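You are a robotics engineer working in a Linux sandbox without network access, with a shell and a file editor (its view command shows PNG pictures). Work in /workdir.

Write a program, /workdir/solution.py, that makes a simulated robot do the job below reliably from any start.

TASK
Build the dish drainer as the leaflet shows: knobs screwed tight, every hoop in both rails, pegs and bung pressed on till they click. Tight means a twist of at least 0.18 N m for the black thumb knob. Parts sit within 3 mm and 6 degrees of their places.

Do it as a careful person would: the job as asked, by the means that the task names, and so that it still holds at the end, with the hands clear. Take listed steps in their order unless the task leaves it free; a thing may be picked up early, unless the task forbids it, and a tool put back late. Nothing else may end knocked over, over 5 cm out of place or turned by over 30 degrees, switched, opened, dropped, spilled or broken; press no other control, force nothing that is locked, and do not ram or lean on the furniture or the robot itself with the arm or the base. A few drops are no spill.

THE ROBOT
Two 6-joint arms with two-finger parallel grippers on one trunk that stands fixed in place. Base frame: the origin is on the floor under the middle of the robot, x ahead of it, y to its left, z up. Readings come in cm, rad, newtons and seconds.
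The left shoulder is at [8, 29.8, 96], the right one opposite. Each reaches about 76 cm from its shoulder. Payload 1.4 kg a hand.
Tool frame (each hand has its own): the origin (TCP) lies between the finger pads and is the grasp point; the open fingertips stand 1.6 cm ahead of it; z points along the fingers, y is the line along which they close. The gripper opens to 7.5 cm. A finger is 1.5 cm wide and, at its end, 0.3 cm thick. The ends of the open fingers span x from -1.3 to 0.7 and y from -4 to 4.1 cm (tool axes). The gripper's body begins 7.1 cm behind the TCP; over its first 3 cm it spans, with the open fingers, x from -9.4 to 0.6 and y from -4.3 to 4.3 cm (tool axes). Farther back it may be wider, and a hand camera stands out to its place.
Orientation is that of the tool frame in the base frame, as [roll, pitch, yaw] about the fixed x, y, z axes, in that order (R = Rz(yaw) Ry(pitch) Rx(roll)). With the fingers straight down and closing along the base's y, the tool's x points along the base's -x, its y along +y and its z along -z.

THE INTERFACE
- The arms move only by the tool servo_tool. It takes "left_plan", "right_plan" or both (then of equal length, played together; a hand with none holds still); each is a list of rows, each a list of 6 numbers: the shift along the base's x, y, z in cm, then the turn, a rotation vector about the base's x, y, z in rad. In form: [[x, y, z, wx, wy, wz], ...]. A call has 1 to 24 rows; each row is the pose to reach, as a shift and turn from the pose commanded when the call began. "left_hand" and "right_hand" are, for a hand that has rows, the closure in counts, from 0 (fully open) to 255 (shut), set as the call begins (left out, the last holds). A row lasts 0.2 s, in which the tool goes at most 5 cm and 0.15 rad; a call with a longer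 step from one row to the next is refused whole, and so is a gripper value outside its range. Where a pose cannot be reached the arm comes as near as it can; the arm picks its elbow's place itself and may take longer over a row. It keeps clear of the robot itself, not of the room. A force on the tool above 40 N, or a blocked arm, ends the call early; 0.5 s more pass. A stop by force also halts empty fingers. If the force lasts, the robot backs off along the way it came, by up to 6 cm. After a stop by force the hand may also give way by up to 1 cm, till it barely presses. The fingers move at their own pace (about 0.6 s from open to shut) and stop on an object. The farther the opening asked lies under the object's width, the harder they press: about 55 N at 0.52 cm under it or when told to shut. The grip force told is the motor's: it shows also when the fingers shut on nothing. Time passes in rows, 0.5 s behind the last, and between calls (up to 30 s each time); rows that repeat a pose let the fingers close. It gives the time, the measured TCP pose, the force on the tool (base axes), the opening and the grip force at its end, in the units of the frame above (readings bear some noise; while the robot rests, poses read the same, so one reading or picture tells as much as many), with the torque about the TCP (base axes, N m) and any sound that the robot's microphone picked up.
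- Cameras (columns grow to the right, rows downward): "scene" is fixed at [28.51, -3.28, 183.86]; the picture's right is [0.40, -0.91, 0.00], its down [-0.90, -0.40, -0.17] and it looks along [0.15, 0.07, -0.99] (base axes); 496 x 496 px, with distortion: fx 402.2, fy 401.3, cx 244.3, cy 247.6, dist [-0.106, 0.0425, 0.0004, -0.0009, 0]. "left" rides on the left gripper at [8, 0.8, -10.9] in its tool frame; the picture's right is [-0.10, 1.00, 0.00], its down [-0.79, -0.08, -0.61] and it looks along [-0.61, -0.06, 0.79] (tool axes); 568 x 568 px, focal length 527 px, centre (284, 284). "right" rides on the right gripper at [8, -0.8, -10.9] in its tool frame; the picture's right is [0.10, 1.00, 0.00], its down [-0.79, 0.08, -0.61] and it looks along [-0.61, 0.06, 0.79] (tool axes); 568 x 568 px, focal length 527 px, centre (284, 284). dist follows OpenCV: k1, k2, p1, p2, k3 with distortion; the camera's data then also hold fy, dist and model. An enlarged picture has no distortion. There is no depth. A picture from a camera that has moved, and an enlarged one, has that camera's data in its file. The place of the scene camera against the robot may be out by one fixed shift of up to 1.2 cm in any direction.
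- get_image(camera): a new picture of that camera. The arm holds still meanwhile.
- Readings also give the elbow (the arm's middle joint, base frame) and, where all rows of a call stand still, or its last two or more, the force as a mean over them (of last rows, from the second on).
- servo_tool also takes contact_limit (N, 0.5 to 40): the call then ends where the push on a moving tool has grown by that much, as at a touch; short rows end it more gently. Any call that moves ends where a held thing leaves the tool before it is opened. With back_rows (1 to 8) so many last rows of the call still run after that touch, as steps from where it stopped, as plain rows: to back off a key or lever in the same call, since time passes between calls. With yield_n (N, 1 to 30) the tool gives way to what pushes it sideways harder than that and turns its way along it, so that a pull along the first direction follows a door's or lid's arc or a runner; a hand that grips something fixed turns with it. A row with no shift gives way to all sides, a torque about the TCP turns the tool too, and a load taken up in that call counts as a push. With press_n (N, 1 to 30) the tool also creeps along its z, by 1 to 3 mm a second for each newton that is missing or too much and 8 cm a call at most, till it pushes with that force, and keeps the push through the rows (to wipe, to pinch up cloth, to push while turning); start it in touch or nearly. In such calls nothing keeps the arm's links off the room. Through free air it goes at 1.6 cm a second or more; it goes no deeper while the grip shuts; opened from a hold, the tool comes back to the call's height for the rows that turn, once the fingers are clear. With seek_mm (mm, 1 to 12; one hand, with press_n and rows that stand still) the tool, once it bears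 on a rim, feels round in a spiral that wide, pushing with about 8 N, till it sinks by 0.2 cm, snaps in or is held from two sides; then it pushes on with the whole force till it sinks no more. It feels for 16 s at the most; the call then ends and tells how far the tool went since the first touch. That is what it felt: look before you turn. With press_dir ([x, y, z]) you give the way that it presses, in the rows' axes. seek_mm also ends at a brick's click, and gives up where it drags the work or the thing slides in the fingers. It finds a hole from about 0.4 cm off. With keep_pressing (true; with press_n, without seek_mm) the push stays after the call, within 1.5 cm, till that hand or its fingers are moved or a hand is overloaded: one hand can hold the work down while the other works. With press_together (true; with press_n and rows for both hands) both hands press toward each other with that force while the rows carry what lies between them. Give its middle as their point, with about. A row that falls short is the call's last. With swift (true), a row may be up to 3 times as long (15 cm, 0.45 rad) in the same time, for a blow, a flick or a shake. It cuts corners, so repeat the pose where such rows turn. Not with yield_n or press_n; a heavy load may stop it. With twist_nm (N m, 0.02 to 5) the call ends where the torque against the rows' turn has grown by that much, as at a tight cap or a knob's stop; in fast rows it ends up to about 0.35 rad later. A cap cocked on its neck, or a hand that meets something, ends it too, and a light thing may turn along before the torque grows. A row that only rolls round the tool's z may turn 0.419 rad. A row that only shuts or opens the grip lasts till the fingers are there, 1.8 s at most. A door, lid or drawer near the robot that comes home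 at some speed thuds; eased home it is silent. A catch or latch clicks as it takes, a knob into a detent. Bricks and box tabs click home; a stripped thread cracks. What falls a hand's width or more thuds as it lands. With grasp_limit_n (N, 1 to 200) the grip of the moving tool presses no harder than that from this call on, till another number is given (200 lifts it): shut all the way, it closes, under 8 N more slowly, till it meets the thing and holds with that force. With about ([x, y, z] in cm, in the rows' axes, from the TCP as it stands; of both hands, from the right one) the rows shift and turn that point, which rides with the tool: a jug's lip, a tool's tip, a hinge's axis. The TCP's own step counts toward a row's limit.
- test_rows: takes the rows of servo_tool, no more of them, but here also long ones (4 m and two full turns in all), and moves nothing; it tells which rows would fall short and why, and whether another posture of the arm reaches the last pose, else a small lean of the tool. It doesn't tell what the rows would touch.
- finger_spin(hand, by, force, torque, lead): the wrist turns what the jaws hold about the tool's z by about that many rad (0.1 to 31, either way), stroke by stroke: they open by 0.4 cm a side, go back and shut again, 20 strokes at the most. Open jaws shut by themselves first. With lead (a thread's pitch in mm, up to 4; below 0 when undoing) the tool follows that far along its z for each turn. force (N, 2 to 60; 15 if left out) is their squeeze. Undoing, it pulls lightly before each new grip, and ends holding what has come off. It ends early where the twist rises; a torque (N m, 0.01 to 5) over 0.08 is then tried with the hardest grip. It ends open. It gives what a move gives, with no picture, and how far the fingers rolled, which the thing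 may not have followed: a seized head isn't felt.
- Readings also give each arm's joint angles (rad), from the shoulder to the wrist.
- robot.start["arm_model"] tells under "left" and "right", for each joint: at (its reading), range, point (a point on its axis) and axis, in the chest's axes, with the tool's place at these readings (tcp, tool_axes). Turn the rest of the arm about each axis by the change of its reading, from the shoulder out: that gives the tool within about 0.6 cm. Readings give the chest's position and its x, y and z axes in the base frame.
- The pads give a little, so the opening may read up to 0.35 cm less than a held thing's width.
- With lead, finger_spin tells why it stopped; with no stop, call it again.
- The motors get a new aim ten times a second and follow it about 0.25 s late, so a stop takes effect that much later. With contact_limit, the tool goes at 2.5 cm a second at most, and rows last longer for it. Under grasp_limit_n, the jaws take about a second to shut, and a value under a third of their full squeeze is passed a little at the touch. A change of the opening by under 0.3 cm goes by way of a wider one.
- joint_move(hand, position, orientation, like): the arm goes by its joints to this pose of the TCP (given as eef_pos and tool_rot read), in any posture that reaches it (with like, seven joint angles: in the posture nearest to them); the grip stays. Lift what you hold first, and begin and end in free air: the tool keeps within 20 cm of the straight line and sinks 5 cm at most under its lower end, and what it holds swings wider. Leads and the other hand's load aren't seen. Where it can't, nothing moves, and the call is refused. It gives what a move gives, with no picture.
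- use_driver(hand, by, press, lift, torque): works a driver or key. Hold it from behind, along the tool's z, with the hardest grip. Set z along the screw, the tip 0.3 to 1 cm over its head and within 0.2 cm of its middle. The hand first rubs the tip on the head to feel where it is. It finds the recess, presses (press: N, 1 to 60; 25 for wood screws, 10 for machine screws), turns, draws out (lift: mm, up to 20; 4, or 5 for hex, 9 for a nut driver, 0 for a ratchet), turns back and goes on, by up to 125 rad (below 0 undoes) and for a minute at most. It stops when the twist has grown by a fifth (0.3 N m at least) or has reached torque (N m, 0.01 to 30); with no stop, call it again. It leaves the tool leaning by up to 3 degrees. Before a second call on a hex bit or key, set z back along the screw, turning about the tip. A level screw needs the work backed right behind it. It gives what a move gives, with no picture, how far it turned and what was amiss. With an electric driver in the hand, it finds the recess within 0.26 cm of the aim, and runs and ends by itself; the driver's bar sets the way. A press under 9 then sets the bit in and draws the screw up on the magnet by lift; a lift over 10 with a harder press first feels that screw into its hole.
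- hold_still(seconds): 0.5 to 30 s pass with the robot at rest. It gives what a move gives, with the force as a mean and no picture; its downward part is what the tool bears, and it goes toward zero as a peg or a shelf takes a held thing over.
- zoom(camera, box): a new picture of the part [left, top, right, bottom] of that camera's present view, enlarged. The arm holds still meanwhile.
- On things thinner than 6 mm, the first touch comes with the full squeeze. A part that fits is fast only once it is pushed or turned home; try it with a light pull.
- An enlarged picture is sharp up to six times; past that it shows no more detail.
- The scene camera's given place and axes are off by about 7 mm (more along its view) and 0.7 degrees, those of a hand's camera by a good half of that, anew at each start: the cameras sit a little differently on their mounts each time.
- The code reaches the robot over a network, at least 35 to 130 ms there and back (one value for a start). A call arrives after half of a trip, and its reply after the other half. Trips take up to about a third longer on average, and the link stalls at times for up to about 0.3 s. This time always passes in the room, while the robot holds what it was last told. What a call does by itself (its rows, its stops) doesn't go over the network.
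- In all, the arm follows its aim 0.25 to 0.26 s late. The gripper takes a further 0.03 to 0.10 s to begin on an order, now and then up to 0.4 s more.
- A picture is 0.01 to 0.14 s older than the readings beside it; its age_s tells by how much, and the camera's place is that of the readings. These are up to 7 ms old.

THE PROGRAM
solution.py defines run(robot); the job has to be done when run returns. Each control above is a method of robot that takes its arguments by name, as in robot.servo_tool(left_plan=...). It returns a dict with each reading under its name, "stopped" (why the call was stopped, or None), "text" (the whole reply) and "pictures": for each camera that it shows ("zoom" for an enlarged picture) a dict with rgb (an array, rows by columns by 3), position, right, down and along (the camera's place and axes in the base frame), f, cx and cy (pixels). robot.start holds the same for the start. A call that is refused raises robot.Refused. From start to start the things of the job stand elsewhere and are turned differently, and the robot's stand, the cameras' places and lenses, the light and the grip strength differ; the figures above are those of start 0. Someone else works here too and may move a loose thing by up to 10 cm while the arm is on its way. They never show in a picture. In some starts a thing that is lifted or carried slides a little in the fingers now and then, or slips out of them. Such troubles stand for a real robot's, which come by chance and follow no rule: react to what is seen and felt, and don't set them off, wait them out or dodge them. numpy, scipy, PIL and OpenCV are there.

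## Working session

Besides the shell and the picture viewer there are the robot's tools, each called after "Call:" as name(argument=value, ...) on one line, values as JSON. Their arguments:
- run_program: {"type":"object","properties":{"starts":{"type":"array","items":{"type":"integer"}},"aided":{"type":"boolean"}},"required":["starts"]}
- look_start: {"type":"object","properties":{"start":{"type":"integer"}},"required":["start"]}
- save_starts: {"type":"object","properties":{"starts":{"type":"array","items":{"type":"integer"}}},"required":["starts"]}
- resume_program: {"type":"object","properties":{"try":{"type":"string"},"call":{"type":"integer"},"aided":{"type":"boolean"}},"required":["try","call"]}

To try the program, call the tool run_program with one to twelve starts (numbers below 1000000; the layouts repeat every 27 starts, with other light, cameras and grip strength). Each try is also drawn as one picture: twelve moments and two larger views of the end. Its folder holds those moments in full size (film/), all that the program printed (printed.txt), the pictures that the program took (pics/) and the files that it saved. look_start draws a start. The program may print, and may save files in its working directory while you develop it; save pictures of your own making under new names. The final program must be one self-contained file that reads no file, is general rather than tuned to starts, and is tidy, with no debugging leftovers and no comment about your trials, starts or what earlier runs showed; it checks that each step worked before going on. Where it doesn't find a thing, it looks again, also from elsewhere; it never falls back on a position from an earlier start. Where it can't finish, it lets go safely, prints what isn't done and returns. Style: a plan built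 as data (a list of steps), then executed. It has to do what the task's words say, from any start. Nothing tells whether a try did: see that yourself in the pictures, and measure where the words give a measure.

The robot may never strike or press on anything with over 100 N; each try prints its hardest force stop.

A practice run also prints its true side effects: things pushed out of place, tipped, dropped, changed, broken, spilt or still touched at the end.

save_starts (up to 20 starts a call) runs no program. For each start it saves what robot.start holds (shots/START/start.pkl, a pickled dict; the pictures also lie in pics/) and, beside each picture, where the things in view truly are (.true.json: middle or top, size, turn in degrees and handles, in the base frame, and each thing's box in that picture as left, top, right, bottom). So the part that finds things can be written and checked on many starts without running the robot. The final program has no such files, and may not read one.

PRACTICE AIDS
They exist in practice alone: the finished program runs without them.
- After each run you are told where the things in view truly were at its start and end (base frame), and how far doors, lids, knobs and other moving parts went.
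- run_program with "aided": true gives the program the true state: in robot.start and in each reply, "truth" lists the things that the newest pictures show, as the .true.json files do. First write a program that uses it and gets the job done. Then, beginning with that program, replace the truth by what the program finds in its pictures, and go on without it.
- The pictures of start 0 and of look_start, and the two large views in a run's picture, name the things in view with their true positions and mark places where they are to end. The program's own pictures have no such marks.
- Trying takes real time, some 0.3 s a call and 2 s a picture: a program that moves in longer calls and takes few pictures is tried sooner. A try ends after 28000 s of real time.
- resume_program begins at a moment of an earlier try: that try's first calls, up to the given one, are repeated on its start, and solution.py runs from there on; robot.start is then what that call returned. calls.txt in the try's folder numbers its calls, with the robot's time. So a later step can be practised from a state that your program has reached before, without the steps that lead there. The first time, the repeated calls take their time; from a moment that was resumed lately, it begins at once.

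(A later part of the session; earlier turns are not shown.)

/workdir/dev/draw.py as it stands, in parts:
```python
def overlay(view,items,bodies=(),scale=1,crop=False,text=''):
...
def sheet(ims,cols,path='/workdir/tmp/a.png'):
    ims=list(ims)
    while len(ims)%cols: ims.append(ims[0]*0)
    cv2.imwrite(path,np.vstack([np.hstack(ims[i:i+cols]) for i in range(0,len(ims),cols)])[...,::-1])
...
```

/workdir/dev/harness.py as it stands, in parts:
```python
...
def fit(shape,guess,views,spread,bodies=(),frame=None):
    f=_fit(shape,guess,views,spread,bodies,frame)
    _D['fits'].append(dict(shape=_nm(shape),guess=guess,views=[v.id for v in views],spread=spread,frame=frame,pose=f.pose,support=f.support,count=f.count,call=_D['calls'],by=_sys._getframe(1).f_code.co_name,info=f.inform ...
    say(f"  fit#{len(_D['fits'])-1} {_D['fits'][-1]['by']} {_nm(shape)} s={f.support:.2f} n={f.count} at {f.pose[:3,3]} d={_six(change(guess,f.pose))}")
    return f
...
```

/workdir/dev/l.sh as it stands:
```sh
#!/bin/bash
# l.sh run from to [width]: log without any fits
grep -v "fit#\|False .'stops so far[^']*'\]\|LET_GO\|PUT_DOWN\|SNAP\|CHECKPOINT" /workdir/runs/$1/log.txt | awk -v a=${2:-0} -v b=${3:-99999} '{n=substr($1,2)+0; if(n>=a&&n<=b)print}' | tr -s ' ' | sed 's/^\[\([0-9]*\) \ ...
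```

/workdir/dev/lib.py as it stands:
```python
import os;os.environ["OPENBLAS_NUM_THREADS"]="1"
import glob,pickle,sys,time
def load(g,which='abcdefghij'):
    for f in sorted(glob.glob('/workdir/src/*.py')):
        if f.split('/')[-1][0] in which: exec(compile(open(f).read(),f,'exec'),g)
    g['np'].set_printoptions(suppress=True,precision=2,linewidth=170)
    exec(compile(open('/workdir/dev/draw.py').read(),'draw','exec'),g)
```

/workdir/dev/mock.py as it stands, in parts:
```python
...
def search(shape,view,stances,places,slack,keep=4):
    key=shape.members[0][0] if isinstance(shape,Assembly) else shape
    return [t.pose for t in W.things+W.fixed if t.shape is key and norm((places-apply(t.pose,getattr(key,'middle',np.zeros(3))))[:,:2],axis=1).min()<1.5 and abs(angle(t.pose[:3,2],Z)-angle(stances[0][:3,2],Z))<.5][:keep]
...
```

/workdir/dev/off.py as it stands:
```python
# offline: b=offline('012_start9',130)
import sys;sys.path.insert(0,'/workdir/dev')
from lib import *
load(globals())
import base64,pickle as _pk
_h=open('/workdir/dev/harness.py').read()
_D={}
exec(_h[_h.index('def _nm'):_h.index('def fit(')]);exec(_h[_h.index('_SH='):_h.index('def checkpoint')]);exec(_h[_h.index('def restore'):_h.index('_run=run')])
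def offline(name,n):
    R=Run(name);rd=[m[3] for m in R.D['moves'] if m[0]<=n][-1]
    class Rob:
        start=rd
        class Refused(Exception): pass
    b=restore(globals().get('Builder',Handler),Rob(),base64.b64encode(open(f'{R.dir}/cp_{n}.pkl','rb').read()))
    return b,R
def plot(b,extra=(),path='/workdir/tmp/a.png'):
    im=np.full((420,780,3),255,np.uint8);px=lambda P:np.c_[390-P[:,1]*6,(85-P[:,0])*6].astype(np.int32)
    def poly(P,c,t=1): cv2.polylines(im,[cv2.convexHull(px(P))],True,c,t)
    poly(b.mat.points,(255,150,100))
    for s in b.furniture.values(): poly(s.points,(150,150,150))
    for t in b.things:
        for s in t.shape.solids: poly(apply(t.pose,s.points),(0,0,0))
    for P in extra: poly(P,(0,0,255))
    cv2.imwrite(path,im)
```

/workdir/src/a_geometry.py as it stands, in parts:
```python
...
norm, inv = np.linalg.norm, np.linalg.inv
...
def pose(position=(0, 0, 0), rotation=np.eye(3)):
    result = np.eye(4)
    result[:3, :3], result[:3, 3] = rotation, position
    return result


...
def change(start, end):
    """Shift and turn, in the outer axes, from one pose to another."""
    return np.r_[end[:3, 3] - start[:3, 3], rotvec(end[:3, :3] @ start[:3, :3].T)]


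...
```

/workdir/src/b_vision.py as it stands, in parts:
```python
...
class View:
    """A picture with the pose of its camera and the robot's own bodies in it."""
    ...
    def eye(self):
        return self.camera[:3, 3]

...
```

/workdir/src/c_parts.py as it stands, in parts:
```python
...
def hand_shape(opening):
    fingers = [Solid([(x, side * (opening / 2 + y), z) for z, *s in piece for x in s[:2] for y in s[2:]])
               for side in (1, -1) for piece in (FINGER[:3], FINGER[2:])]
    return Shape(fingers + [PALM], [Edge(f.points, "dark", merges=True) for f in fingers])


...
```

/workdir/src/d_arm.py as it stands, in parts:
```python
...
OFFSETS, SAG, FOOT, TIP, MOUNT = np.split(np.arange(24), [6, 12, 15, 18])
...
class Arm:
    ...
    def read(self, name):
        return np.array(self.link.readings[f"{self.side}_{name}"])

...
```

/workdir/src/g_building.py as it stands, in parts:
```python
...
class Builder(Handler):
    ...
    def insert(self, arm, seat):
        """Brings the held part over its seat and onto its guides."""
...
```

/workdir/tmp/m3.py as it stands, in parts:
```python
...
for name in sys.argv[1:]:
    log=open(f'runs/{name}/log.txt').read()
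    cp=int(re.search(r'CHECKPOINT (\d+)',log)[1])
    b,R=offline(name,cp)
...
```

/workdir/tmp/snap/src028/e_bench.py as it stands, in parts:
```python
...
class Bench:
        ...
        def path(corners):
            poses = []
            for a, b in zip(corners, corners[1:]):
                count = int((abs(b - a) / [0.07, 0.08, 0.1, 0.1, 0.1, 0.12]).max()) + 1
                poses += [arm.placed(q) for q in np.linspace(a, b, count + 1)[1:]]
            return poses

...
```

View /workdir/tmp/a.png

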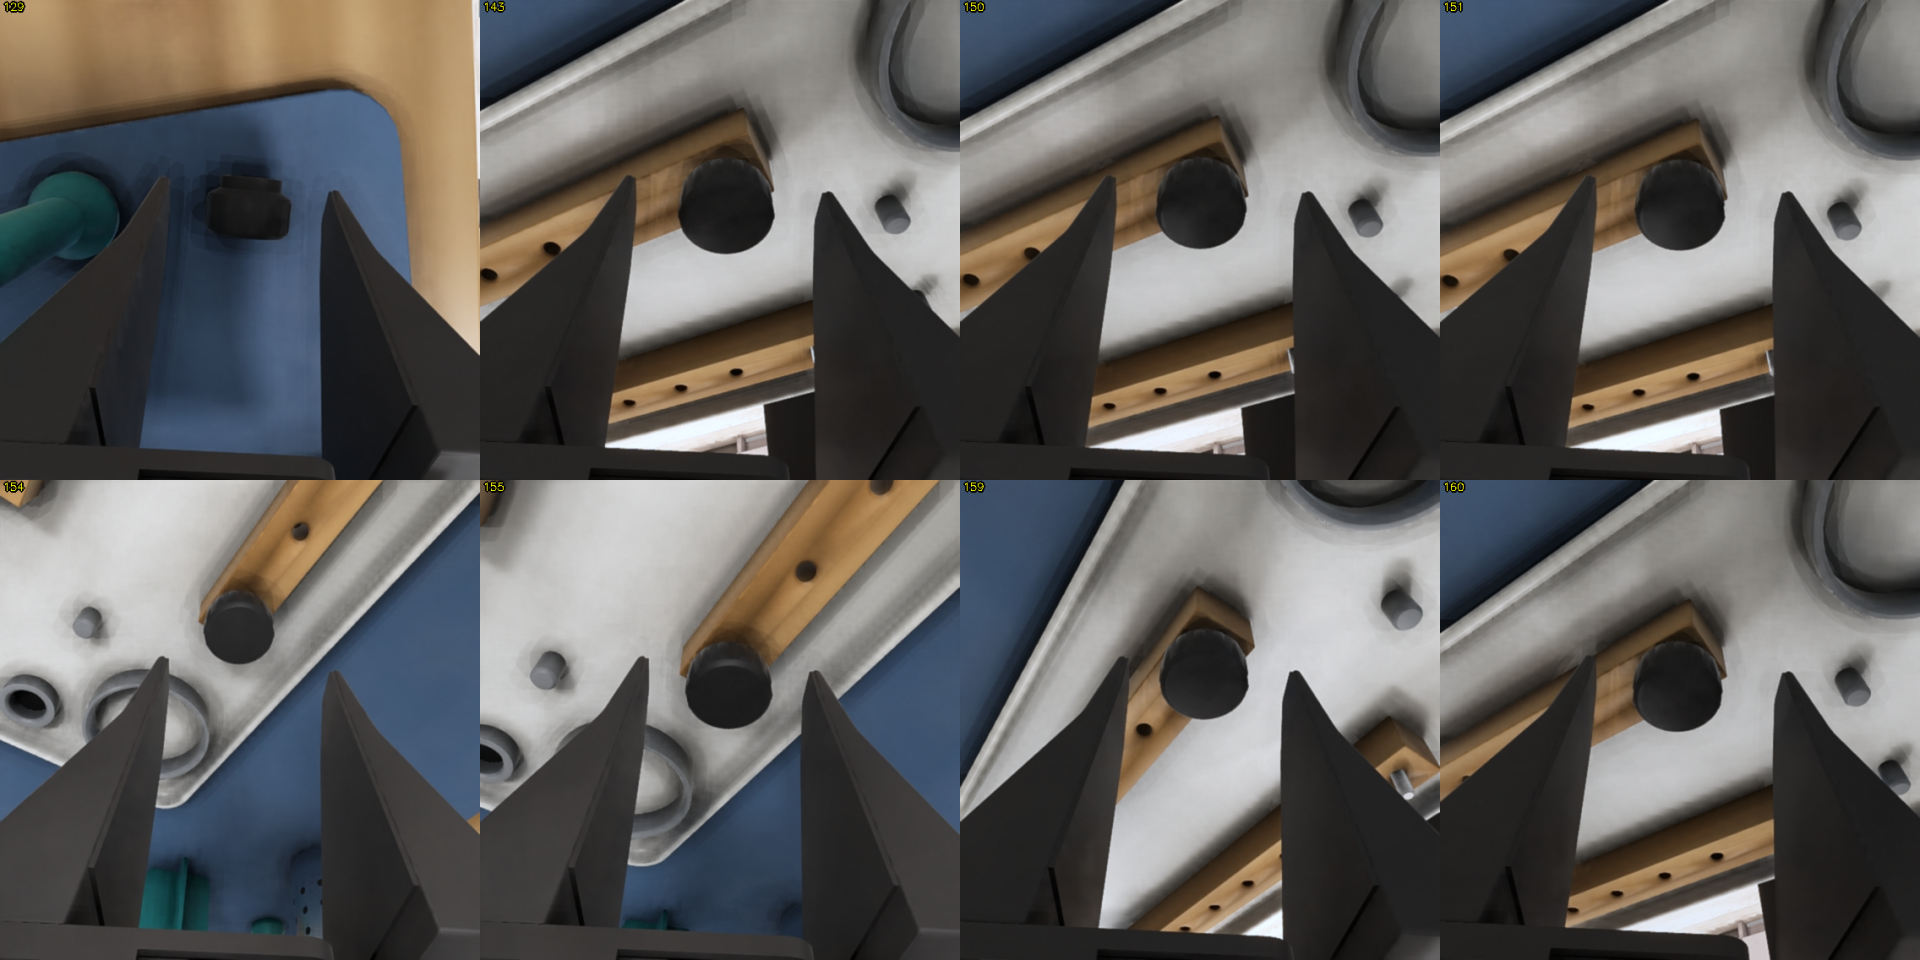

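```bash
cd /workdir && awk '{n=substr($1,2)+0; if(n>=552&&n<=660)print}' runs/037_start175/log.txt | grep "fit#" | grep -v "match" | cut -c1-150 | head -60; grep "calibrate Shape" runs/037_start175/log.txt | cut -c1-150; ls runs/037_start175; sed -n '/^FINGER =/,/^PALM/p' src/c_parts.py
```

```text
[563 p141 1225s]   fit#2071 check_hold knob s=0.51 n=39 at [44.69 -6.3  80.55] d=[ 0.02 -0.01 -0.    0.01  0.01 -0.  ]
[563 p141 1225s]   fit#2072 check_hold knob s=0.72 n=42 at [44.75 -6.32 80.67] d=[ 0.07 -0.03  0.12  2.04  2.98  0.04]
[563 p141 1225s]   fit#2073 check_hold knob s=0.84 n=42 at [44.77 -6.31 80.71] d=[ 0.09 -0.02  0.16  2.61  3.85  0.05]
[563 p141 1225s]   fit#2074 track_base Assembly s=0.64 n=370 at [39.98  0.02 73.72] d=[-0.16  0.08 -0.03  0.04  0.23  0.34]
[563 p141 1225s]   fit#2075 track_base Assembly s=0.20 n=362 at [39.93 -1.4  73.77] d=[-0.13  0.16  0.02 -0.04  0.03  0.29]
[563 p141 1225s]   fit#2076 track_base Assembly s=0.64 n=370 at [39.98  0.01 73.72] d=[-0.11  1.08 -0.03  0.09  0.23  0.33]
[563 p141 1225s]   fit#2077 track_base Assembly s=0.64 n=370 at [39.98  0.02 73.72] d=[-0.13  0.58 -0.03  0.05  0.23  0.34]
[563 p141 1225s]   fit#2078 track_base Assembly s=0.64 n=370 at [39.98  0.02 73.72] d=[-0.16  0.08 -0.03  0.01  0.24  0.37]
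[563 p141 1225s]   fit#2079 track_base Assembly s=0.64 n=370 at [39.98  0.02 73.71] d=[-0.19 -0.42 -0.03  0.    0.24  0.37]
[563 p141 1225s]   fit#2080 track_base Assembly s=0.25 n=354 at [40.02  0.61 73.76] d=[-0.18 -0.33  0.02 -0.19  0.01  0.52]
[563 p141 1225s]   fit#2081 track_base Assembly s=0.23 n=358 at [40.04  0.88 73.77] d=[-0.18 -0.56  0.02 -0.13 -0.06  0.33]
[563 p141 1225s]   fit#2082 track_base Assembly s=0.64 n=370 at [39.98  0.02 73.72] d=[-0.    0.   -0.   -0.02  0.06  0.03]
[565 p142 1229s]   fit#2083 check_hold knob s=0.72 n=42 at [44.59 -6.08 78.65] d=[-0.    0.01  0.    0.01  0.01 -0.  ]
[565 p142 1229s]   fit#2084 check_hold knob s=0.75 n=41 at [44.58 -6.07 78.65] d=[-0.01  0.02  0.    0.52  0.81  0.  ]
[565 p142 1229s]   fit#2085 check_hold knob s=0.75 n=42 at [44.59 -6.06 78.67] d=[-0.    0.02  0.02  0.72  1.12  0.01]
[565 p142 1229s]   fit#2086 track_base Assembly s=0.64 n=304 at [39.98  0.07 73.73] d=[-0.01  0.05  0.04  0.09  0.32 -0.03]
[565 p142 1229s]   fit#2087 track_base Assembly s=0.19 n=320 at [39.93 -1.5  73.8 ] d=[ 0.01 -0.02  0.1   0.02  0.02 -0.16]
[565 p142 1229s]   fit#2088 track_base Assembly s=0.64 n=305 at [39.99  0.07 73.74] d=[ 0.04  1.05  0.04  0.15  0.33 -0.05]
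[565 p142 1229s]   fit#2089 track_base Assembly s=0.64 n=304 at [39.99  0.07 73.73] d=[ 0.01  0.55  0.04  0.11  0.32 -0.04]
[565 p142 1229s]   fit#2090 track_base Assembly s=0.64 n=304 at [39.98  0.07 73.73] d=[-0.01  0.05  0.03  0.09  0.32 -0.03]
[565 p142 1229s]   fit#2091 track_base Assembly s=0.64 n=304 at [39.98  0.07 73.73] d=[-0.03 -0.45  0.03  0.06  0.31 -0.02]
[565 p142 1229s]   fit#2092 track_base Assembly s=0.63 n=304 at [39.98  0.07 73.72] d=[-0.06 -0.95  0.03  0.03  0.3  -0.01]
[565 p142 1229s]   fit#2093 track_base Assembly s=0.24 n=293 at [40.05  0.94 73.81] d=[-0.01 -0.57  0.12  0.06  0.02 -0.15]
[565 p142 1229s]   fit#2094 track_base Assembly s=0.64 n=306 at [39.98  0.07 73.74] d=[-0.    0.    0.    0.05  0.07 -0.  ]
[572 p143 1245s]   fit#2095 track_base Assembly s=0.51 n=243 at [40.18 -0.05 73.88] d=[ 0.18 -0.11  0.18  0.06  0.29 -0.25]
[572 p143 1245s]   fit#2096 track_base Assembly s=0.26 n=256 at [40.04 -0.62 73.78] d=[ 0.11  0.81  0.09  0.12  0.17 -0.48]
[572 p143 1245s]   fit#2097 track_base Assembly s=0.53 n=244 at [40.19 -0.05 73.89] d=[ 0.23  0.88  0.2   0.23  0.32 -0.33]
[572 p143 1245s]   fit#2098 track_base Assembly s=0.53 n=244 at [40.18 -0.05 73.89] d=[ 0.21  0.39  0.19  0.19  0.31 -0.31]
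[572 p143 1245s]   fit#2099 track_base Assembly s=0.53 n=244 at [40.18 -0.05 73.89] d=[ 0.19 -0.11  0.19  0.16  0.31 -0.3 ]
[572 p143 1245s]   fit#2100 track_base Assembly s=0.37 n=239 at [40.01  0.19 73.67] d=[-0.01 -0.38 -0.02 -0.11  0.81 -0.1 ]
[572 p143 1245s]   fit#2101 track_base Assembly s=0.27 n=221 at [40.12  1.25 73.77] d=[ 0.08  0.19  0.08  0.    0.28 -0.29]
[572 p143 1245s]   fit#2102 track_base Assembly s=0.25 n=226 at [40.15  1.81 73.77] d=[ 0.08  0.25  0.07  0.12  0.35 -0.4 ]
[572 p143 1245s]   fit#2103 track_base Assembly s=0.54 n=244 at [40.19 -0.05 73.9 ] d=[-0.    0.    0.01  0.04  0.06  0.  ]
[572 p143 1245s]   fit#2104 seating knob s=0.65 n=64 at [44.85 -6.29 77.05] d=[-0.04  0.01  0.58 -0.12 -0.29  0.01]
[572 p143 1245s]   fit#2105 seating knob s=0.65 n=64 at [44.85 -6.29 77.05] d=[-0.03  0.01  0.03 -0.14 -0.36  0.01]
[578 p144 1256s]   fit#2106 track_base Assembly s=0.57 n=209 at [40.37  0.07 73.9 ] d=[0.18 0.13 0.05 0.43 0.39 0.54]
[578 p144 1256s]   fit#2107 track_base Assembly s=0.16 n=257 at [40.21 -1.32 73.81] d=[ 0.09  0.23 -0.04 -0.03  0.15  0.52]
[578 p144 1256s]   fit#2108 track_base Assembly s=0.26 n=223 at [40.29 -0.44 73.87] d=[0.14 0.62 0.02 0.1  0.   0.18]
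[578 p144 1256s]   fit#2109 track_base Assembly s=0.58 n=210 at [40.37  0.06 73.9 ] d=[0.2  0.61 0.05 0.28 0.39 0.69]
[578 p144 1256s]   fit#2110 track_base Assembly s=0.58 n=210 at [40.37  0.06 73.89] d=[0.17 0.11 0.05 0.24 0.38 0.71]
[578 p144 1256s]   fit#2111 track_base Assembly s=0.57 n=210 at [40.37  0.06 73.89] d=[ 0.15 -0.38  0.04  0.2   0.37  0.73]
[578 p144 1256s]   fit#2112 track_base Assembly s=0.34 n=214 at [40.24  0.37 73.76] d=[-0.   -0.58 -0.09 -0.12  0.42  0.94]
[578 p144 1256s]   fit#2113 track_base Assembly s=0.27 n=212 at [40.44  1.44 73.95] d=[ 0.18 -0.    0.1   0.17  0.06  0.61]
[578 p144 1256s]   fit#2114 track_base Assembly s=0.59 n=209 at [40.37  0.06 73.91] d=[-0.    0.    0.01  0.09  0.11 -0.03]
[578 p144 1256s]   fit#2115 seating knob s=0.60 n=64 at [45.13 -6.11 76.98] d=[-0.02  0.03  0.54 -0.13 -0.19  0.01]
[578 p144 1256s]   fit#2116 seating knob s=0.59 n=64 at [45.13 -6.11 76.99] d=[-0.02  0.03 -0.   -0.2  -0.23  0.01]
[584 p145 1268s]   fit#2117 track_base Assembly s=0.58 n=216 at [40.35  0.06 73.88] d=[-0.04  0.    0.06  0.15  0.32  0.1 ]
[584 p145 1268s]   fit#2118 track_base Assembly s=0.21 n=235 at [40.16 -1.13 73.75] d=[-0.17  0.32 -0.07  0.1   0.32  0.21]
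[584 p145 1268s]   fit#2119 track_base Assembly s=0.28 n=222 at [40.19 -0.58 73.76] d=[-0.16  0.36 -0.06  0.03  0.24  0.1 ]
[584 p145 1268s]   fit#2120 track_base Assembly s=0.59 n=216 at [40.35  0.06 73.88] d=[-0.02  0.5   0.06  0.19  0.33  0.11]
[584 p145 1268s]   fit#2121 track_base Assembly s=0.58 n=216 at [40.35  0.06 73.88] d=[-0.04  0.    0.06  0.15  0.32  0.11]
[584 p145 1268s]   fit#2122 track_base Assembly s=0.57 n=215 at [40.35  0.06 73.87] d=[-0.06 -0.49  0.05  0.06  0.3   0.13]
[584 p145 1268s]   fit#2123 track_base Assembly s=0.42 n=216 at [40.18  0.33 73.66] d=[-0.26 -0.73 -0.16 -0.32  0.72  0.34]
[584 p145 1268s]   fit#2124 track_base Assembly s=0.28 n=196 at [40.28  1.65 73.77] d=[-0.17  0.09 -0.06 -0.    0.23  0.05]
[584 p145 1268s]   fit#2125 track_base Assembly s=0.59 n=215 at [40.35  0.06 73.89] d=[-0.    0.    0.01  0.08  0.09 -0.02]
[584 p145 1268s]   fit#2126 seating knob s=0.57 n=64 at [45.11 -6.12 76.92] d=[-0.02  0.01  0.46 -0.08 -0.24  0.02]
[584 p145 1268s]   fit#2127 seating knob s=0.56 n=64 at [45.11 -6.12 76.93] d=[-0.02  0.01 -0.08 -0.11 -0.27  0.02]
[590 p146 1281s]   fit#2128 track_base Assembly s=0.58 n=214 at [40.39  0.05 73.92] d=[ 0.02 -0.01  0.09  0.17  0.39  0.02]
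[590 p146 1281s]   fit#2129 track_base Assembly s=0.24 n=225 at [40.22 -0.84 73.81] d=[-0.08  0.61 -0.02  0.07  0.31 -0.03]
[590 p146 1281s]   fit#2130 track_base Assembly s=0.28 n=222 at [40.24 -0.56 73.83] d=[-0.09  0.39 -0.01  0.07  0.15 -0.08]
[11 p3 17s]   fit#22 calibrate Shape s=0.91 n=119 at [-0.21 -0.4   0.28] d=[-0.21 -0.4   0.28 -0.06 -0.1   0.12]
[15 p4 26s]   fit#33 calibrate Shape s=0.84 n=135 at [ 0.02 -0.   -0.02] d=[ 0.02 -0.   -0.02 -0.01 -0.    0.01]
[19 p5 35s]   fit#44 calibrate Shape s=0.83 n=133 at [-0.03 -0.01  0.04] d=[-0.03 -0.01  0.04 -0.02 -0.01  0.01]
[23 p6 44s]   fit#55 calibrate Shape s=0.85 n=143 at [ 0.04  0.01 -0.03] d=[ 0.04  0.01 -0.03 -0.    0.    0.  ]
[26 p7 51s]   fit#58 calibrate Shape s=0.76 n=120 at [-0.01  0.   -0.01] d=[-0.01  0.   -0.01  0.01 -0.02 -0.01]
[30 p8 60s]   fit#61 calibrate Shape s=0.89 n=134 at [ 0.03  0.   -0.04] d=[ 0.03  0.   -0.04 -0.01 -0.01  0.01]
[33 p9 66s]   fit#64 calibrate Shape s=0.90 n=134 at [-0.01 -0.    0.01] d=[-0.01 -0.    0.01 -0.02 -0.01  0.01]
[36 p10 73s]   fit#67 calibrate Shape s=0.88 n=143 at [ 0.    0.   -0.01] d=[ 0.    0.   -0.01 -0.01 -0.01 -0.  ]
[40 p11 82s]   fit#70 calibrate Shape s=0.89 n=120 at [ 0.02 -0.   -0.03] d=[ 0.02 -0.   -0.03  0.   -0.01  0.  ]
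[44 p12 91s]   fit#73 calibrate Shape s=0.88 n=135 at [ 0.01 -0.   -0.01] d=[ 0.01 -0.   -0.01 -0.01 -0.01  0.  ]
[47 p13 97s]   fit#76 calibrate Shape s=0.89 n=135 at [ 0. -0. -0.] d=[ 0.   -0.   -0.   -0.01 -0.01  0.01]
[50 p14 102s]   fit#79 calibrate Shape s=0.84 n=143 at [ 0.03  0.01 -0.03] d=[ 0.03  0.01 -0.03 -0.01 -0.    0.  ]
[56 p15 116s]   fit#82 calibrate Shape s=0.46 n=117 at [ 0.42  0.55 -0.48] d=[ 0.42  0.55 -0.48 -0.27  0.08  0.01]
[60 p16 124s]   fit#93 calibrate Shape s=0.40 n=138 at [0.   0.2  0.01] d=[ 0.    0.2   0.01 -0.03  0.01 -0.04]
[64 p17 134s]   fit#104 calibrate Shape s=0.37 n=137 at [-0.11 -0.08 -0.08] d=[-0.11 -0.08 -0.08  0.04 -0.02 -0.  ]
[67 p18 141s]   fit#115 calibrate Shape s=0.40 n=150 at [ 0.09  0.21 -0.06] d=[ 0.09  0.21 -0.06 -0.04  0.01 -0.04]
[70 p19 148s]   fit#118 calibrate Shape s=0.35 n=118 at [ 0.   -0.13 -0.05] d=[ 0.   -0.13 -0.05  0.05  0.   -0.  ]
[73 p20 153s]   fit#121 calibrate Shape s=0.39 n=142 at [ 0.    0.08 -0.02] d=[ 0.    0.08 -0.02  0.    0.01 -0.03]
[77 p21 164s]   fit#124 calibrate Shape s=0.38 n=139 at [-0.   -0.02 -0.03] d=[-0.   -0.02 -0.03  0.02  0.   -0.01]
[81 p22 172s]   fit#127 calibrate Shape s=0.55 n=150 at [ 0.08  0.19 -0.08] d=[ 0.08  0.19 -0.08 -0.03  0.01 -0.04]
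[85 p23 183s]   fit#130 calibrate Shape s=0.36 n=117 at [ 0.09  0.3  -0.07] d=[ 0.09  0.3  -0.07 -0.07  0.01 -0.04]
[89 p24 194s]   fit#133 calibrate Shape s=0.43 n=143 at [ 0.01  0.11 -0.04] d=[ 0.01  0.11 -0.04 -0.03  0.   -0.01]
[92 p25 202s]   fit#136 calibrate Shape s=0.42 n=136 at [ 0.03  0.22 -0.04] d=[ 0.03  0.22 -0.04 -0.05  0.01 -0.03]
[95 p26 208s]   fit#139 calibrate Shape s=0.35 n=150 at [ 0.06 -0.01 -0.04] d=[ 0.06 -0.01 -0.04  0.05  0.01 -0.01]
calls.txt
cp_154.pkl
cp_225.pkl
cp_252.pkl
cp_278.pkl
cp_404.pkl
cp_503.pkl
cp_715.pkl
cp_719.pkl
film
film.png
log.pkl
log.txt
pics
printed.txt
solution.py
FINGER = [(1.6, 0.53, -0.71, 0, 0.24), (1.3, 0.53, -0.96, 0, 0.32), (-1.09, 0.53, -2.99, 0.06, 0.75),
          (-4.88, 0.53, -6.18, 0.3, 2.26), (-5.5, 0.53, -8.89, 1.31, 2.58)]
PALM = block((-9.4, 0.7), (-6.5, 6.5), (-10.5, -5.3))
```

```bash
cd /workdir && python - <<'E'
import glob,re,numpy as np
for r in sorted(glob.glob('runs/02[89]_*')+glob.glob('runs/03[3-7]_*')):
    L=[l for l in open(r+'/log.txt') if 'calibrate Shape' in l]
    s=np.array([float(re.search(r's=([\d.]+)',l)[1]) for l in L])
    if len(s) and s.min()<0.7: print(r,len(s),(s<.7).sum(),s.min(),np.median(s[:12]),np.median(s[-12:]))
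E
cat > tmp/m4.py <<'E'
import sys;sys.path.insert(0,'/workdir/dev')
from off import *
b,R=offline('037_start175',154)
arm=b.arms[1];print(six(arm.errors[MOUNT]),six(b.arms[0].errors[MOUNT]))
ims=[]
for k,n in enumerate(range(15,23)):
    v=R.pic(n);v=View(dict(rgb=v.raw,f=v.f,cx=v.centre[0]+.5,cy=v.centre[1]+.5),arm.given_mount)
    c=[m for m in R.D['moves'] if m[0]<=[56,60,64,67,70,73,77,81][k]][-1][3]
    sh=hand_shape(round(c['right_gripper_width'],2))
    T=np.eye(4);out=[]
    for it in range(4):
        f=fit(sh,T,[v],np.full(6,.3),frame=pose(v.eye));T=f.pose;out.append(round(f.support,2))
    print(n,out,six(change(v.camera,inv(T)@v.camera)))
    ims.append(overlay(v,[(sh,T,(255,0,0)),(sh,np.eye(4),(0,255,0))]))
sheet(ims[:4],4)
E
python tmp/m4.py
```

```text
runs/028_start34 24 1 0.63 0.87 0.8300000000000001
runs/028_start4 24 1 0.69 0.86 0.88
runs/028_start43 24 1 0.69 0.865 0.865
runs/029_start57 24 1 0.67 0.875 0.835
runs/029_start61 24 1 0.69 0.865 0.855
runs/033_start57 24 1 0.69 0.865 0.81
runs/033_start70 24 1 0.64 0.875 0.86
runs/033_start88 24 1 0.63 0.87 0.825
runs/034_start123 24 1 0.68 0.88 0.84
runs/034_start86 24 1 0.69 0.865 0.865
runs/035_start135 24 1 0.67 0.875 0.825
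runs/035_start136 24 2 0.66 0.88 0.825
runs/035_start145 24 1 0.56 0.89 0.86
runs/036_start25 24 12 0.15 0.185 0.885
runs/037_start175 24 12 0.35 0.88 0.395
runs/037_start79 24 1 0.69 0.89 0.88
[-0.27 -0.22  0.33  0.24 -0.12  0.05] [ 0.17  0.39 -0.29  0.06  0.12 -0.15]
15 [np.float64(0.46), np.float64(0.85), np.float64(0.87), np.float64(0.87)] [-0.89 -0.17  1.41  0.04 -0.1   0.18]
16 [np.float64(0.78), np.float64(0.87), np.float64(0.87), np.float64(0.87)] [-0.9  -0.12  1.42  0.14 -0.05  0.34]
17 [np.float64(0.42), np.float64(0.43), np.float64(0.43), np.float64(0.44)] [-0.01  0.   -0.03 -0.3  -0.3   0.45]
18 [np.float64(0.72), np.float64(0.85), np.float64(0.86), np.float64(0.87)] [-0.98 -0.11  1.53  0.16 -0.05  0.33]
19 [np.float64(0.39), np.float64(0.41), np.float64(0.48), np.float64(0.86)] [-0.84 -0.16  1.36 -0.03 -0.21  0.29]
20 [np.float64(0.85), np.float64(0.9), np.float64(0.9), np.float64(0.9)] [-0.93 -0.11  1.46  0.14 -0.03  0.34]
21 [np.float64(0.82), np.float64(0.84), np.float64(0.84), np.float64(0.83)] [-0.85 -0.15  1.34  0.09 -0.07  0.24]
22 [np.float64(0.8), np.float64(0.9), np.float64(0.9), np.float64(0.9)] [-0.81 -0.14  1.32  0.16 -0.21  0.23]
```

View /workdir/tmp/a.png

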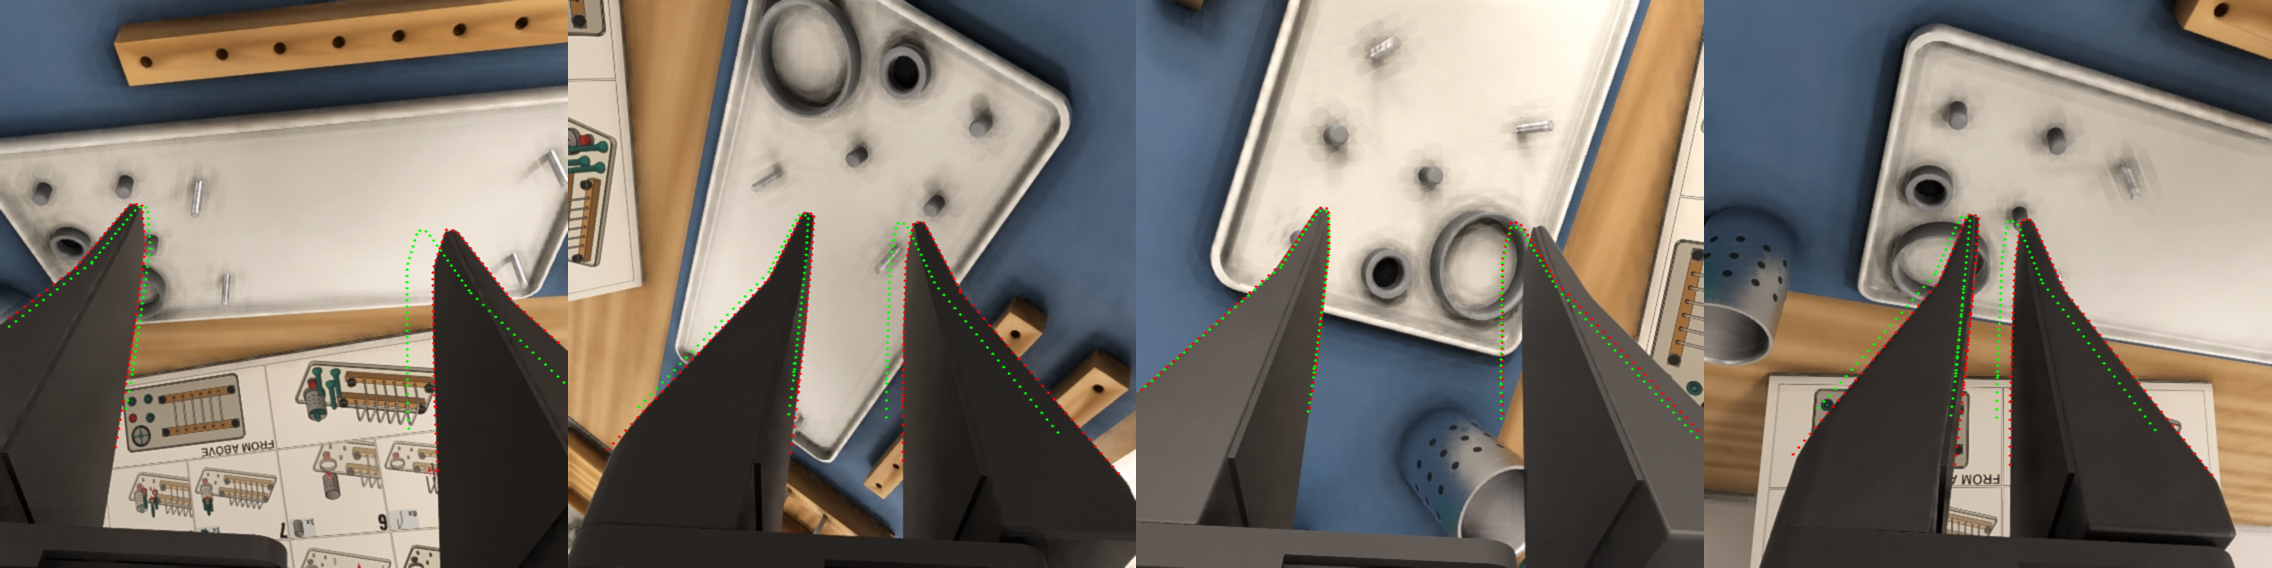

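```bash
cd /workdir && cat > tmp/m5.py <<'E'
import sys;sys.path.insert(0,'/workdir/dev')
from off import *
import re,time
def fingers(sh,v):
    fits=[]
    for along in (0,-0.8,0.8,-1.6,1.6):
        T=pose(along*v.camera[:3,2])
        for doubt in (0.35,0.15):
            f=fit(sh,T,[v],np.full(6,doubt),frame=pose(v.eye));T=f.pose
        fits.append(f)
    return max(fits,key=lambda f:f.support),[round(float(f.support),2) for f in fits]
E=[]
for name in sys.argv[1:]:
    log=open(f'runs/{name}/log.txt').read()
    m=re.search(r'CHECKPOINT (\d+)',log)
    L=re.findall(r'\[(\d+) p(\d+) \d+s\] +fit#\d+ calibrate Shape',log)
    if len(L)!=24: continue
    b,R=offline(name,int(m[1]))
    for arm,(c,n) in zip(b.arms,(L[0],L[12])):
        v=R.pic(int(n));v=View(dict(rgb=v.raw,f=v.f,cx=v.centre[0]+.5,cy=v.centre[1]+.5),arm.given_mount)
        t0=time.time();f,s=fingers(hand_shape(7.5),v)
        e=six(change(v.camera,inv(f.pose)@v.camera));e[:3]=e[:3]@v.camera[:3,:3];E.append(e)
        if min(s)<.7 or abs(e[2])>1: print(name,arm.side,s,e,round(time.time()-t0,2))
E=np.array(E);print(len(E),E.mean(0),E.std(0),abs(E).max(0))
E
python tmp/m5.py $(cd runs; ls -d 03[4-7]_*)
```

```text
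034_start111 left [0.93, 0.93, 0.93, 0.93, 0.45] [-0.04 -0.45  0.08  0.23  0.13 -0.16] 0.19
034_start111 right [0.91, 0.91, 0.91, 0.91, 0.43] [-0.02  0.39  0.03  0.31  0.16 -0.24] 0.19
034_start112 right [0.88, 0.88, 0.88, 0.88, 0.44] [ 0.1  -0.22  0.5   0.12  0.17 -0.06] 0.18
034_start114 right [0.91, 0.91, 0.91, 0.91, 0.47] [-0.03 -0.08 -0.05 -0.28  0.08  0.16] 0.18
034_start117 left [0.92, 0.92, 0.92, 0.92, 0.4] [ 0.15 -0.1   0.37 -0.1   0.02 -0.05] 0.17
034_start120 right [0.9, 0.9, 0.9, 0.9, 0.41] [ 0.11  0.09  0.72 -0.24 -0.09  0.17] 0.18
034_start122 left [0.92, 0.92, 0.48, 0.92, 0.38] [ 0.36 -0.16  0.8  -0.14  0.05  0.07] 0.19
034_start122 right [0.91, 0.91, 0.91, 0.91, 0.42] [ 0.28  0.31  0.06  0.26 -0.17 -0.28] 0.19
034_start123 left [0.93, 0.93, 0.93, 0.93, 0.46] [-0.13  0.16  0.17  0.09  0.08  0.03] 0.19
034_start124 left [0.93, 0.93, 0.93, 0.93, 0.42] [-0.21  0.23  0.16  0.42  0.09 -0.14] 0.2
034_start124 right [0.9, 0.9, 0.9, 0.9, 0.51] [ 0.02 -0.1   0.05  0.08  0.09 -0.02] 0.19
034_start56 right [0.88, 0.88, 0.88, 0.88, 0.48] [ 0.05  0.08  0.01 -0.1   0.17  0.04] 0.19
034_start86 left [0.91, 0.91, 0.91, 0.91, 0.44] [ 0.09 -0.29  0.15  0.2   0.13 -0.13] 0.19
034_start86 right [0.91, 0.91, 0.91, 0.91, 0.44] [-0.01  0.03  0.31 -0.3   0.12  0.21] 0.2
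034_start89 left [0.88, 0.88, 0.88, 0.42, 0.88] [ 0.2  -0.17 -0.33  0.04  0.13 -0.17] 0.19
034_start89 right [0.86, 0.86, 0.86, 0.86, 0.46] [ 0.37 -0.04 -0.08 -0.2  -0.01  0.09] 0.19
035_start135 left [0.9, 0.9, 0.9, 0.4, 0.43] [ 0.57 -0.05  0.21  0.27  0.1  -0.35] 0.18
035_start135 right [0.87, 0.86, 0.87, 0.36, 0.87] [-0.48 -0.15 -0.91  0.03  0.25  0.16] 0.18
035_start136 right [0.88, 0.88, 0.88, 0.88, 0.43] [-0.2  -0.47  0.36 -0.01  0.24 -0.01] 0.18
035_start137 left [0.92, 0.92, 0.92, 0.92, 0.41] [-0.47 -0.27  0.49  0.35  0.03 -0.02] 0.18
035_start137 right [0.9, 0.9, 0.9, 0.9, 0.46] [ 0.26 -0.11  0.09 -0.58  0.17  0.23] 0.18
035_start138 right [0.94, 0.94, 0.94, 0.43, 0.94] [-0.04  0.43 -1.04  0.07 -0.31 -0.07] 0.18
035_start140 right [0.88, 0.88, 0.88, 0.88, 0.39] [-0.08  0.31  0.23  0.34 -0.09 -0.27] 0.18
035_start142 left [0.91, 0.91, 0.91, 0.9, 0.43] [-0.23 -0.19  0.63 -0.61  0.29  0.41] 0.18
035_start142 right [0.87, 0.87, 0.88, 0.87, 0.42] [ 0.23 -0.3   0.6  -0.03  0.16 -0.1 ] 0.18
035_start143 left [0.91, 0.91, 0.91, 0.91, 0.43] [-0.25  0.11  0.51 -0.24 -0.07  0.27] 0.18
035_start143 right [0.86, 0.86, 0.86, 0.86, 0.4] [-0.18 -0.    0.45  0.31  0.15 -0.16] 0.18
035_start144 left [0.89, 0.89, 0.42, 0.89, 0.39] [-0.24 -0.19  1.13  0.28  0.09 -0.02] 0.18
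035_start144 right [0.9, 0.9, 0.9, 0.9, 0.38] [-0.03  0.33  0.32  0.27 -0.09 -0.19] 0.19
035_start145 right [0.87, 0.87, 0.4, 0.87, 0.35] [-0.42 -0.41  0.89  0.46 -0.07 -0.12] 0.19
035_start146 left [0.9, 0.9, 0.9, 0.9, 0.37] [-0.03  0.08  0.92  0.2   0.03 -0.17] 0.19
035_start146 right [0.92, 0.92, 0.91, 0.91, 0.49] [-0.12 -0.31  0.14 -0.32 -0.01  0.22] 0.19
035_start148 right [0.88, 0.88, 0.41, 0.88, 0.39] [-0.07  0.19  1.09 -0.   -0.09  0.02] 0.18
035_start151 right [0.88, 0.88, 0.88, 0.88, 0.51] [ 0.07 -0.37 -0.13 -0.09  0.02  0.14] 0.21
036_start162 left [0.91, 0.91, 0.48, 0.92, 0.37] [-0.3   0.6   1.01  0.16 -0.18 -0.01] 0.21
036_start163 left [0.92, 0.92, 0.92, 0.92, 0.47] [ 0.43 -0.04  0.18 -0.    0.03 -0.05] 0.25
036_start163 right [0.91, 0.91, 0.91, 0.91, 0.44] [ 0.08  0.39  0.16  0.2  -0.17 -0.26] 0.27
036_start17 left [0.91, 0.91, 0.91, 0.91, 0.34] [-0.41  0.03  0.89 -0.1   0.13  0.29] 0.23
036_start17 right [0.93, 0.93, 0.51, 0.93, 0.44] [ 0.65  0.06  0.72 -0.2   0.04  0.03] 0.24
036_start19 left [0.89, 0.89, 0.89, 0.89, 0.39] [-0.1   0.27  0.68  0.09 -0.32 -0.1 ] 0.21
036_start19 right [0.92, 0.92, 0.92, 0.44, 0.92] [-0.11  0.06 -0.71 -0.06  0.11  0.13] 0.2
036_start20 left [0.93, 0.93, 0.92, 0.93, 0.46] [-0.44 -0.01  0.19 -0.14 -0.12  0.16] 0.21
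036_start20 right [0.91, 0.91, 0.91, 0.91, 0.45] [ 0.3   0.04  0.56  0.1  -0.03 -0.23] 0.2
036_start21 left [0.92, 0.92, 0.92, 0.92, 0.43] [-0.09 -0.27  0.26 -0.34  0.14  0.13] 0.2
036_start21 right [0.84, 0.84, 0.84, 0.84, 0.4] [-0.33 -0.22  0.03  0.23 -0.22 -0.11] 0.2
036_start22 left [0.9, 0.89, 0.9, 0.89, 0.42] [ 0.04  0.08  0.39  0.27  0.11 -0.23] 0.21
036_start22 right [0.86, 0.86, 0.86, 0.86, 0.41] [-0.24 -0.33  0.54  0.42  0.34 -0.15] 0.21
036_start23 right [0.88, 0.88, 0.88, 0.88, 0.41] [-0.03 -0.03  0.51 -0.08 -0.01 -0.05] 0.21
036_start24 right [0.92, 0.92, 0.92, 0.92, 0.38] [ 0.02 -0.22  0.56  0.15  0.01 -0.26] 0.21
036_start25 left [0.93, 0.92, 0.46, 0.92, 0.4] [ 0.72  0.35  0.57  0.09 -0.07 -0.36] 0.2
036_start26 left [0.91, 0.91, 0.42, 0.91, 0.35] [-0.03  0.01  0.96  0.22 -0.16 -0.12] 0.21
036_start26 right [0.9, 0.9, 0.43, 0.9, 0.38] [-0.22 -0.1   0.99  0.19 -0.2  -0.11] 0.22
037_start164 right [0.88, 0.88, 0.88, 0.88, 0.46] [ 0.3  -0.26  0.52  0.01  0.09  0.05] 0.21
037_start165 left [0.94, 0.94, 0.94, 0.93, 0.42] [-0.04 -0.1   0.31  0.16  0.21 -0.02] 0.2
037_start165 right [0.9, 0.9, 0.9, 0.9, 0.43] [ 0.04  0.01  0.25 -0.17 -0.03  0.07] 0.21
037_start167 left [0.87, 0.87, 0.88, 0.87, 0.48] [ 0.05  0.59 -0.17  0.19 -0.12 -0.19] 0.2
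037_start167 right [0.9, 0.9, 0.9, 0.9, 0.38] [ 0.05 -0.09  0.97 -0.03 -0.    0.05] 0.21
037_start171 left [0.95, 0.95, 0.95, 0.51, 0.95] [-0.12  0.05 -0.71  0.36 -0.09 -0.08] 0.21
037_start171 right [0.91, 0.91, 0.91, 0.91, 0.53] [ 0.21  0.03  0.15  0.01  0.12 -0.05] 0.21
037_start173 left [0.92, 0.92, 0.92, 0.4, 0.92] [-0.39  0.75 -0.36  0.14 -0.02  0.04] 0.2
037_start173 right [0.9, 0.9, 0.9, 0.9, 0.4] [ 0.11 -0.13  0.76  0.39  0.01 -0.23] 0.22
037_start175 left [0.92, 0.92, 0.92, 0.42, 0.92] [ 0.39  0.01 -0.36  0.1   0.16 -0.12] 0.2
037_start175 right [0.47, 0.86, 0.39, 0.86, 0.28] [-0.27 -0.16  1.63  0.01 -0.03  0.14] 0.19
037_start178 right [0.91, 0.91, 0.91, 0.91, 0.38] [-0.01 -0.18  0.69  0.19  0.07 -0.14] 0.22
037_start51 left [0.91, 0.91, 0.91, 0.91, 0.4] [-0.25 -0.06  0.56 -0.01 -0.    0.22] 0.2
037_start51 right [0.89, 0.89, 0.89, 0.89, 0.43] [-0.12 -0.08  0.31  0.24  0.2  -0.16] 0.21
037_start52 left [0.92, 0.92, 0.92, 0.92, 0.45] [0.22 0.21 0.29 0.01 0.04 0.02] 0.2
037_start52 right [0.87, 0.87, 0.87, 0.87, 0.42] [ 0.29 -0.07  0.29 -0.27  0.19  0.13] 0.22
037_start78 right [0.92, 0.92, 0.92, 0.92, 0.46] [ 0.16  0.37  0.2  -0.03  0.   -0.01] 0.23
037_start79 right [0.89, 0.89, 0.89, 0.89, 0.47] [-0.18 -0.08 -0.02 -0.04 -0.01 -0.  ] 0.21
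96 [-0.01 -0.    0.2   0.05  0.03 -0.01] [0.25 0.25 0.47 0.22 0.13 0.16] [0.72 0.75 1.63 0.61 0.34 0.41]
```

```bash
cd /workdir && cat runs/037_start167/printed.txt; sh dev/l.sh 037_start167 0 9999 190 | grep -B14 -A14 "force" | head -70
```

```text
mount knob 4: the right arm was stopped: stopped in row 14 (right hand): the force on the tool passed its limit at 56 N (the readings are from after the stop); the commanded pose is now the measured one
The dish drainer is built.
calls 1198 pics 311 sim 2339.2 real 2553 cpu 243
693 p172 turn {'twist_nm': 0.15} True M [0.16 -0.43 -0.27] F [-11.8 -3.6 0.6] lag 0.0 j6 1.552
693 p172 TIGHTEN right 
695 p172 turn {'rest': 2} False M [-0.13 -0.28 0.4] F [7. 0.7 3.6] lag 3.3 j6 1.688
696 p172 turn {'rest': 2} False M [-0.09 -0.39 0.55] F [6.8 0. 2.8] lag 3.6 j6 1.827
696 p172 -> True
699 p173 INSPECT knob@[48.71 -12.78 77.09] T0 v197
699 p173 -> [-0.01 0.01 0.04 -0.12 -0.03 -0.]
699 p173 ===== mount knob 4
699 p173 EXAMINE knob@[71.14 -26.77 73.74] T0
702 p174 SET_ASIDE knob@[71.08 -27.03 73.76] T0 
702 p174 GRASP knob@[71.08 -27.03 73.76] T0 move(right c=12.0 g=3.50 z0=[0.67 -0.32 -0.67] to [29.99 -30. 74.53] x1=[-0.35 0.61 -0.71])
716 p177 -> True
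716 p177 EXAMINE knob@[29.76 -30.04 74.51] T1
719 p178 GRASP knob@[29.89 -30.19 74.53] T0 move(right c=5.7 g=0.00 z0=[0. -0. -1.] to [38.69 -12.22 77.15] x1=[-0.89 -0.46 -0.])
725 p179 REPLY servo_tool True ['stopped in row 14 (right hand): the force on the tool passed its limit at 56 N (the readings are from after the stop)']
725 p179 TROUBLE in grasp the right arm was stopped: stopped in row 14 (right hand): the force on the tool passed its limit at 56 N (the readings are from after the stop)
725 p179 RECOVER
730 p179 CHECK_PLACE BASE@[43.93 -6.43 74.53] T0
733 p180 EXAMINE knob@[29.91 -30.22 74.29] T0
735 p181 GRASP knob@[29.69 -30.57 74.62] T0 move(right c=9.5 g=0.00 z0=[-0. 0. -1.] to [38.47 -12.59 77.15] x1=[-0.89 -0.46 -0.])
745 p184 sight [0.25 0.38 4.12] hold [0.19 0. -0.09 0. -2.18 -0.] F [1.1 0.9 1.7] -0.03 
747 p185 sight [0.12 -0. 2.3] hold [0.2 0. -0.1 0. -2.2 -0.] F [0.1 -0.7 3.2] 0.02 
749 p185 ready [0.02 0.06 1.57]
750 p185 enter True [0.07 0.07 0.53] hold [0.2 0. -0.1 0. -2.2 -0.] F [-3.6 -2.7 5.7] 0.03 
751 p185 turn {'twist_nm': 0.25} False M [0.29 -0.47 0.13] F [4.3 0.1 6.] lag 2.4 j6 1.105
751 p185 REGRIP right 
756 p186 -> 0.51
757 p186 turn {'swift': True} False M [0.31 -0.73 0.1] F [4.9 0.3 -0.6] lag 2.7 j6 1.677
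757 p186 REGRIP right 
762 p187 -> 0.45
```

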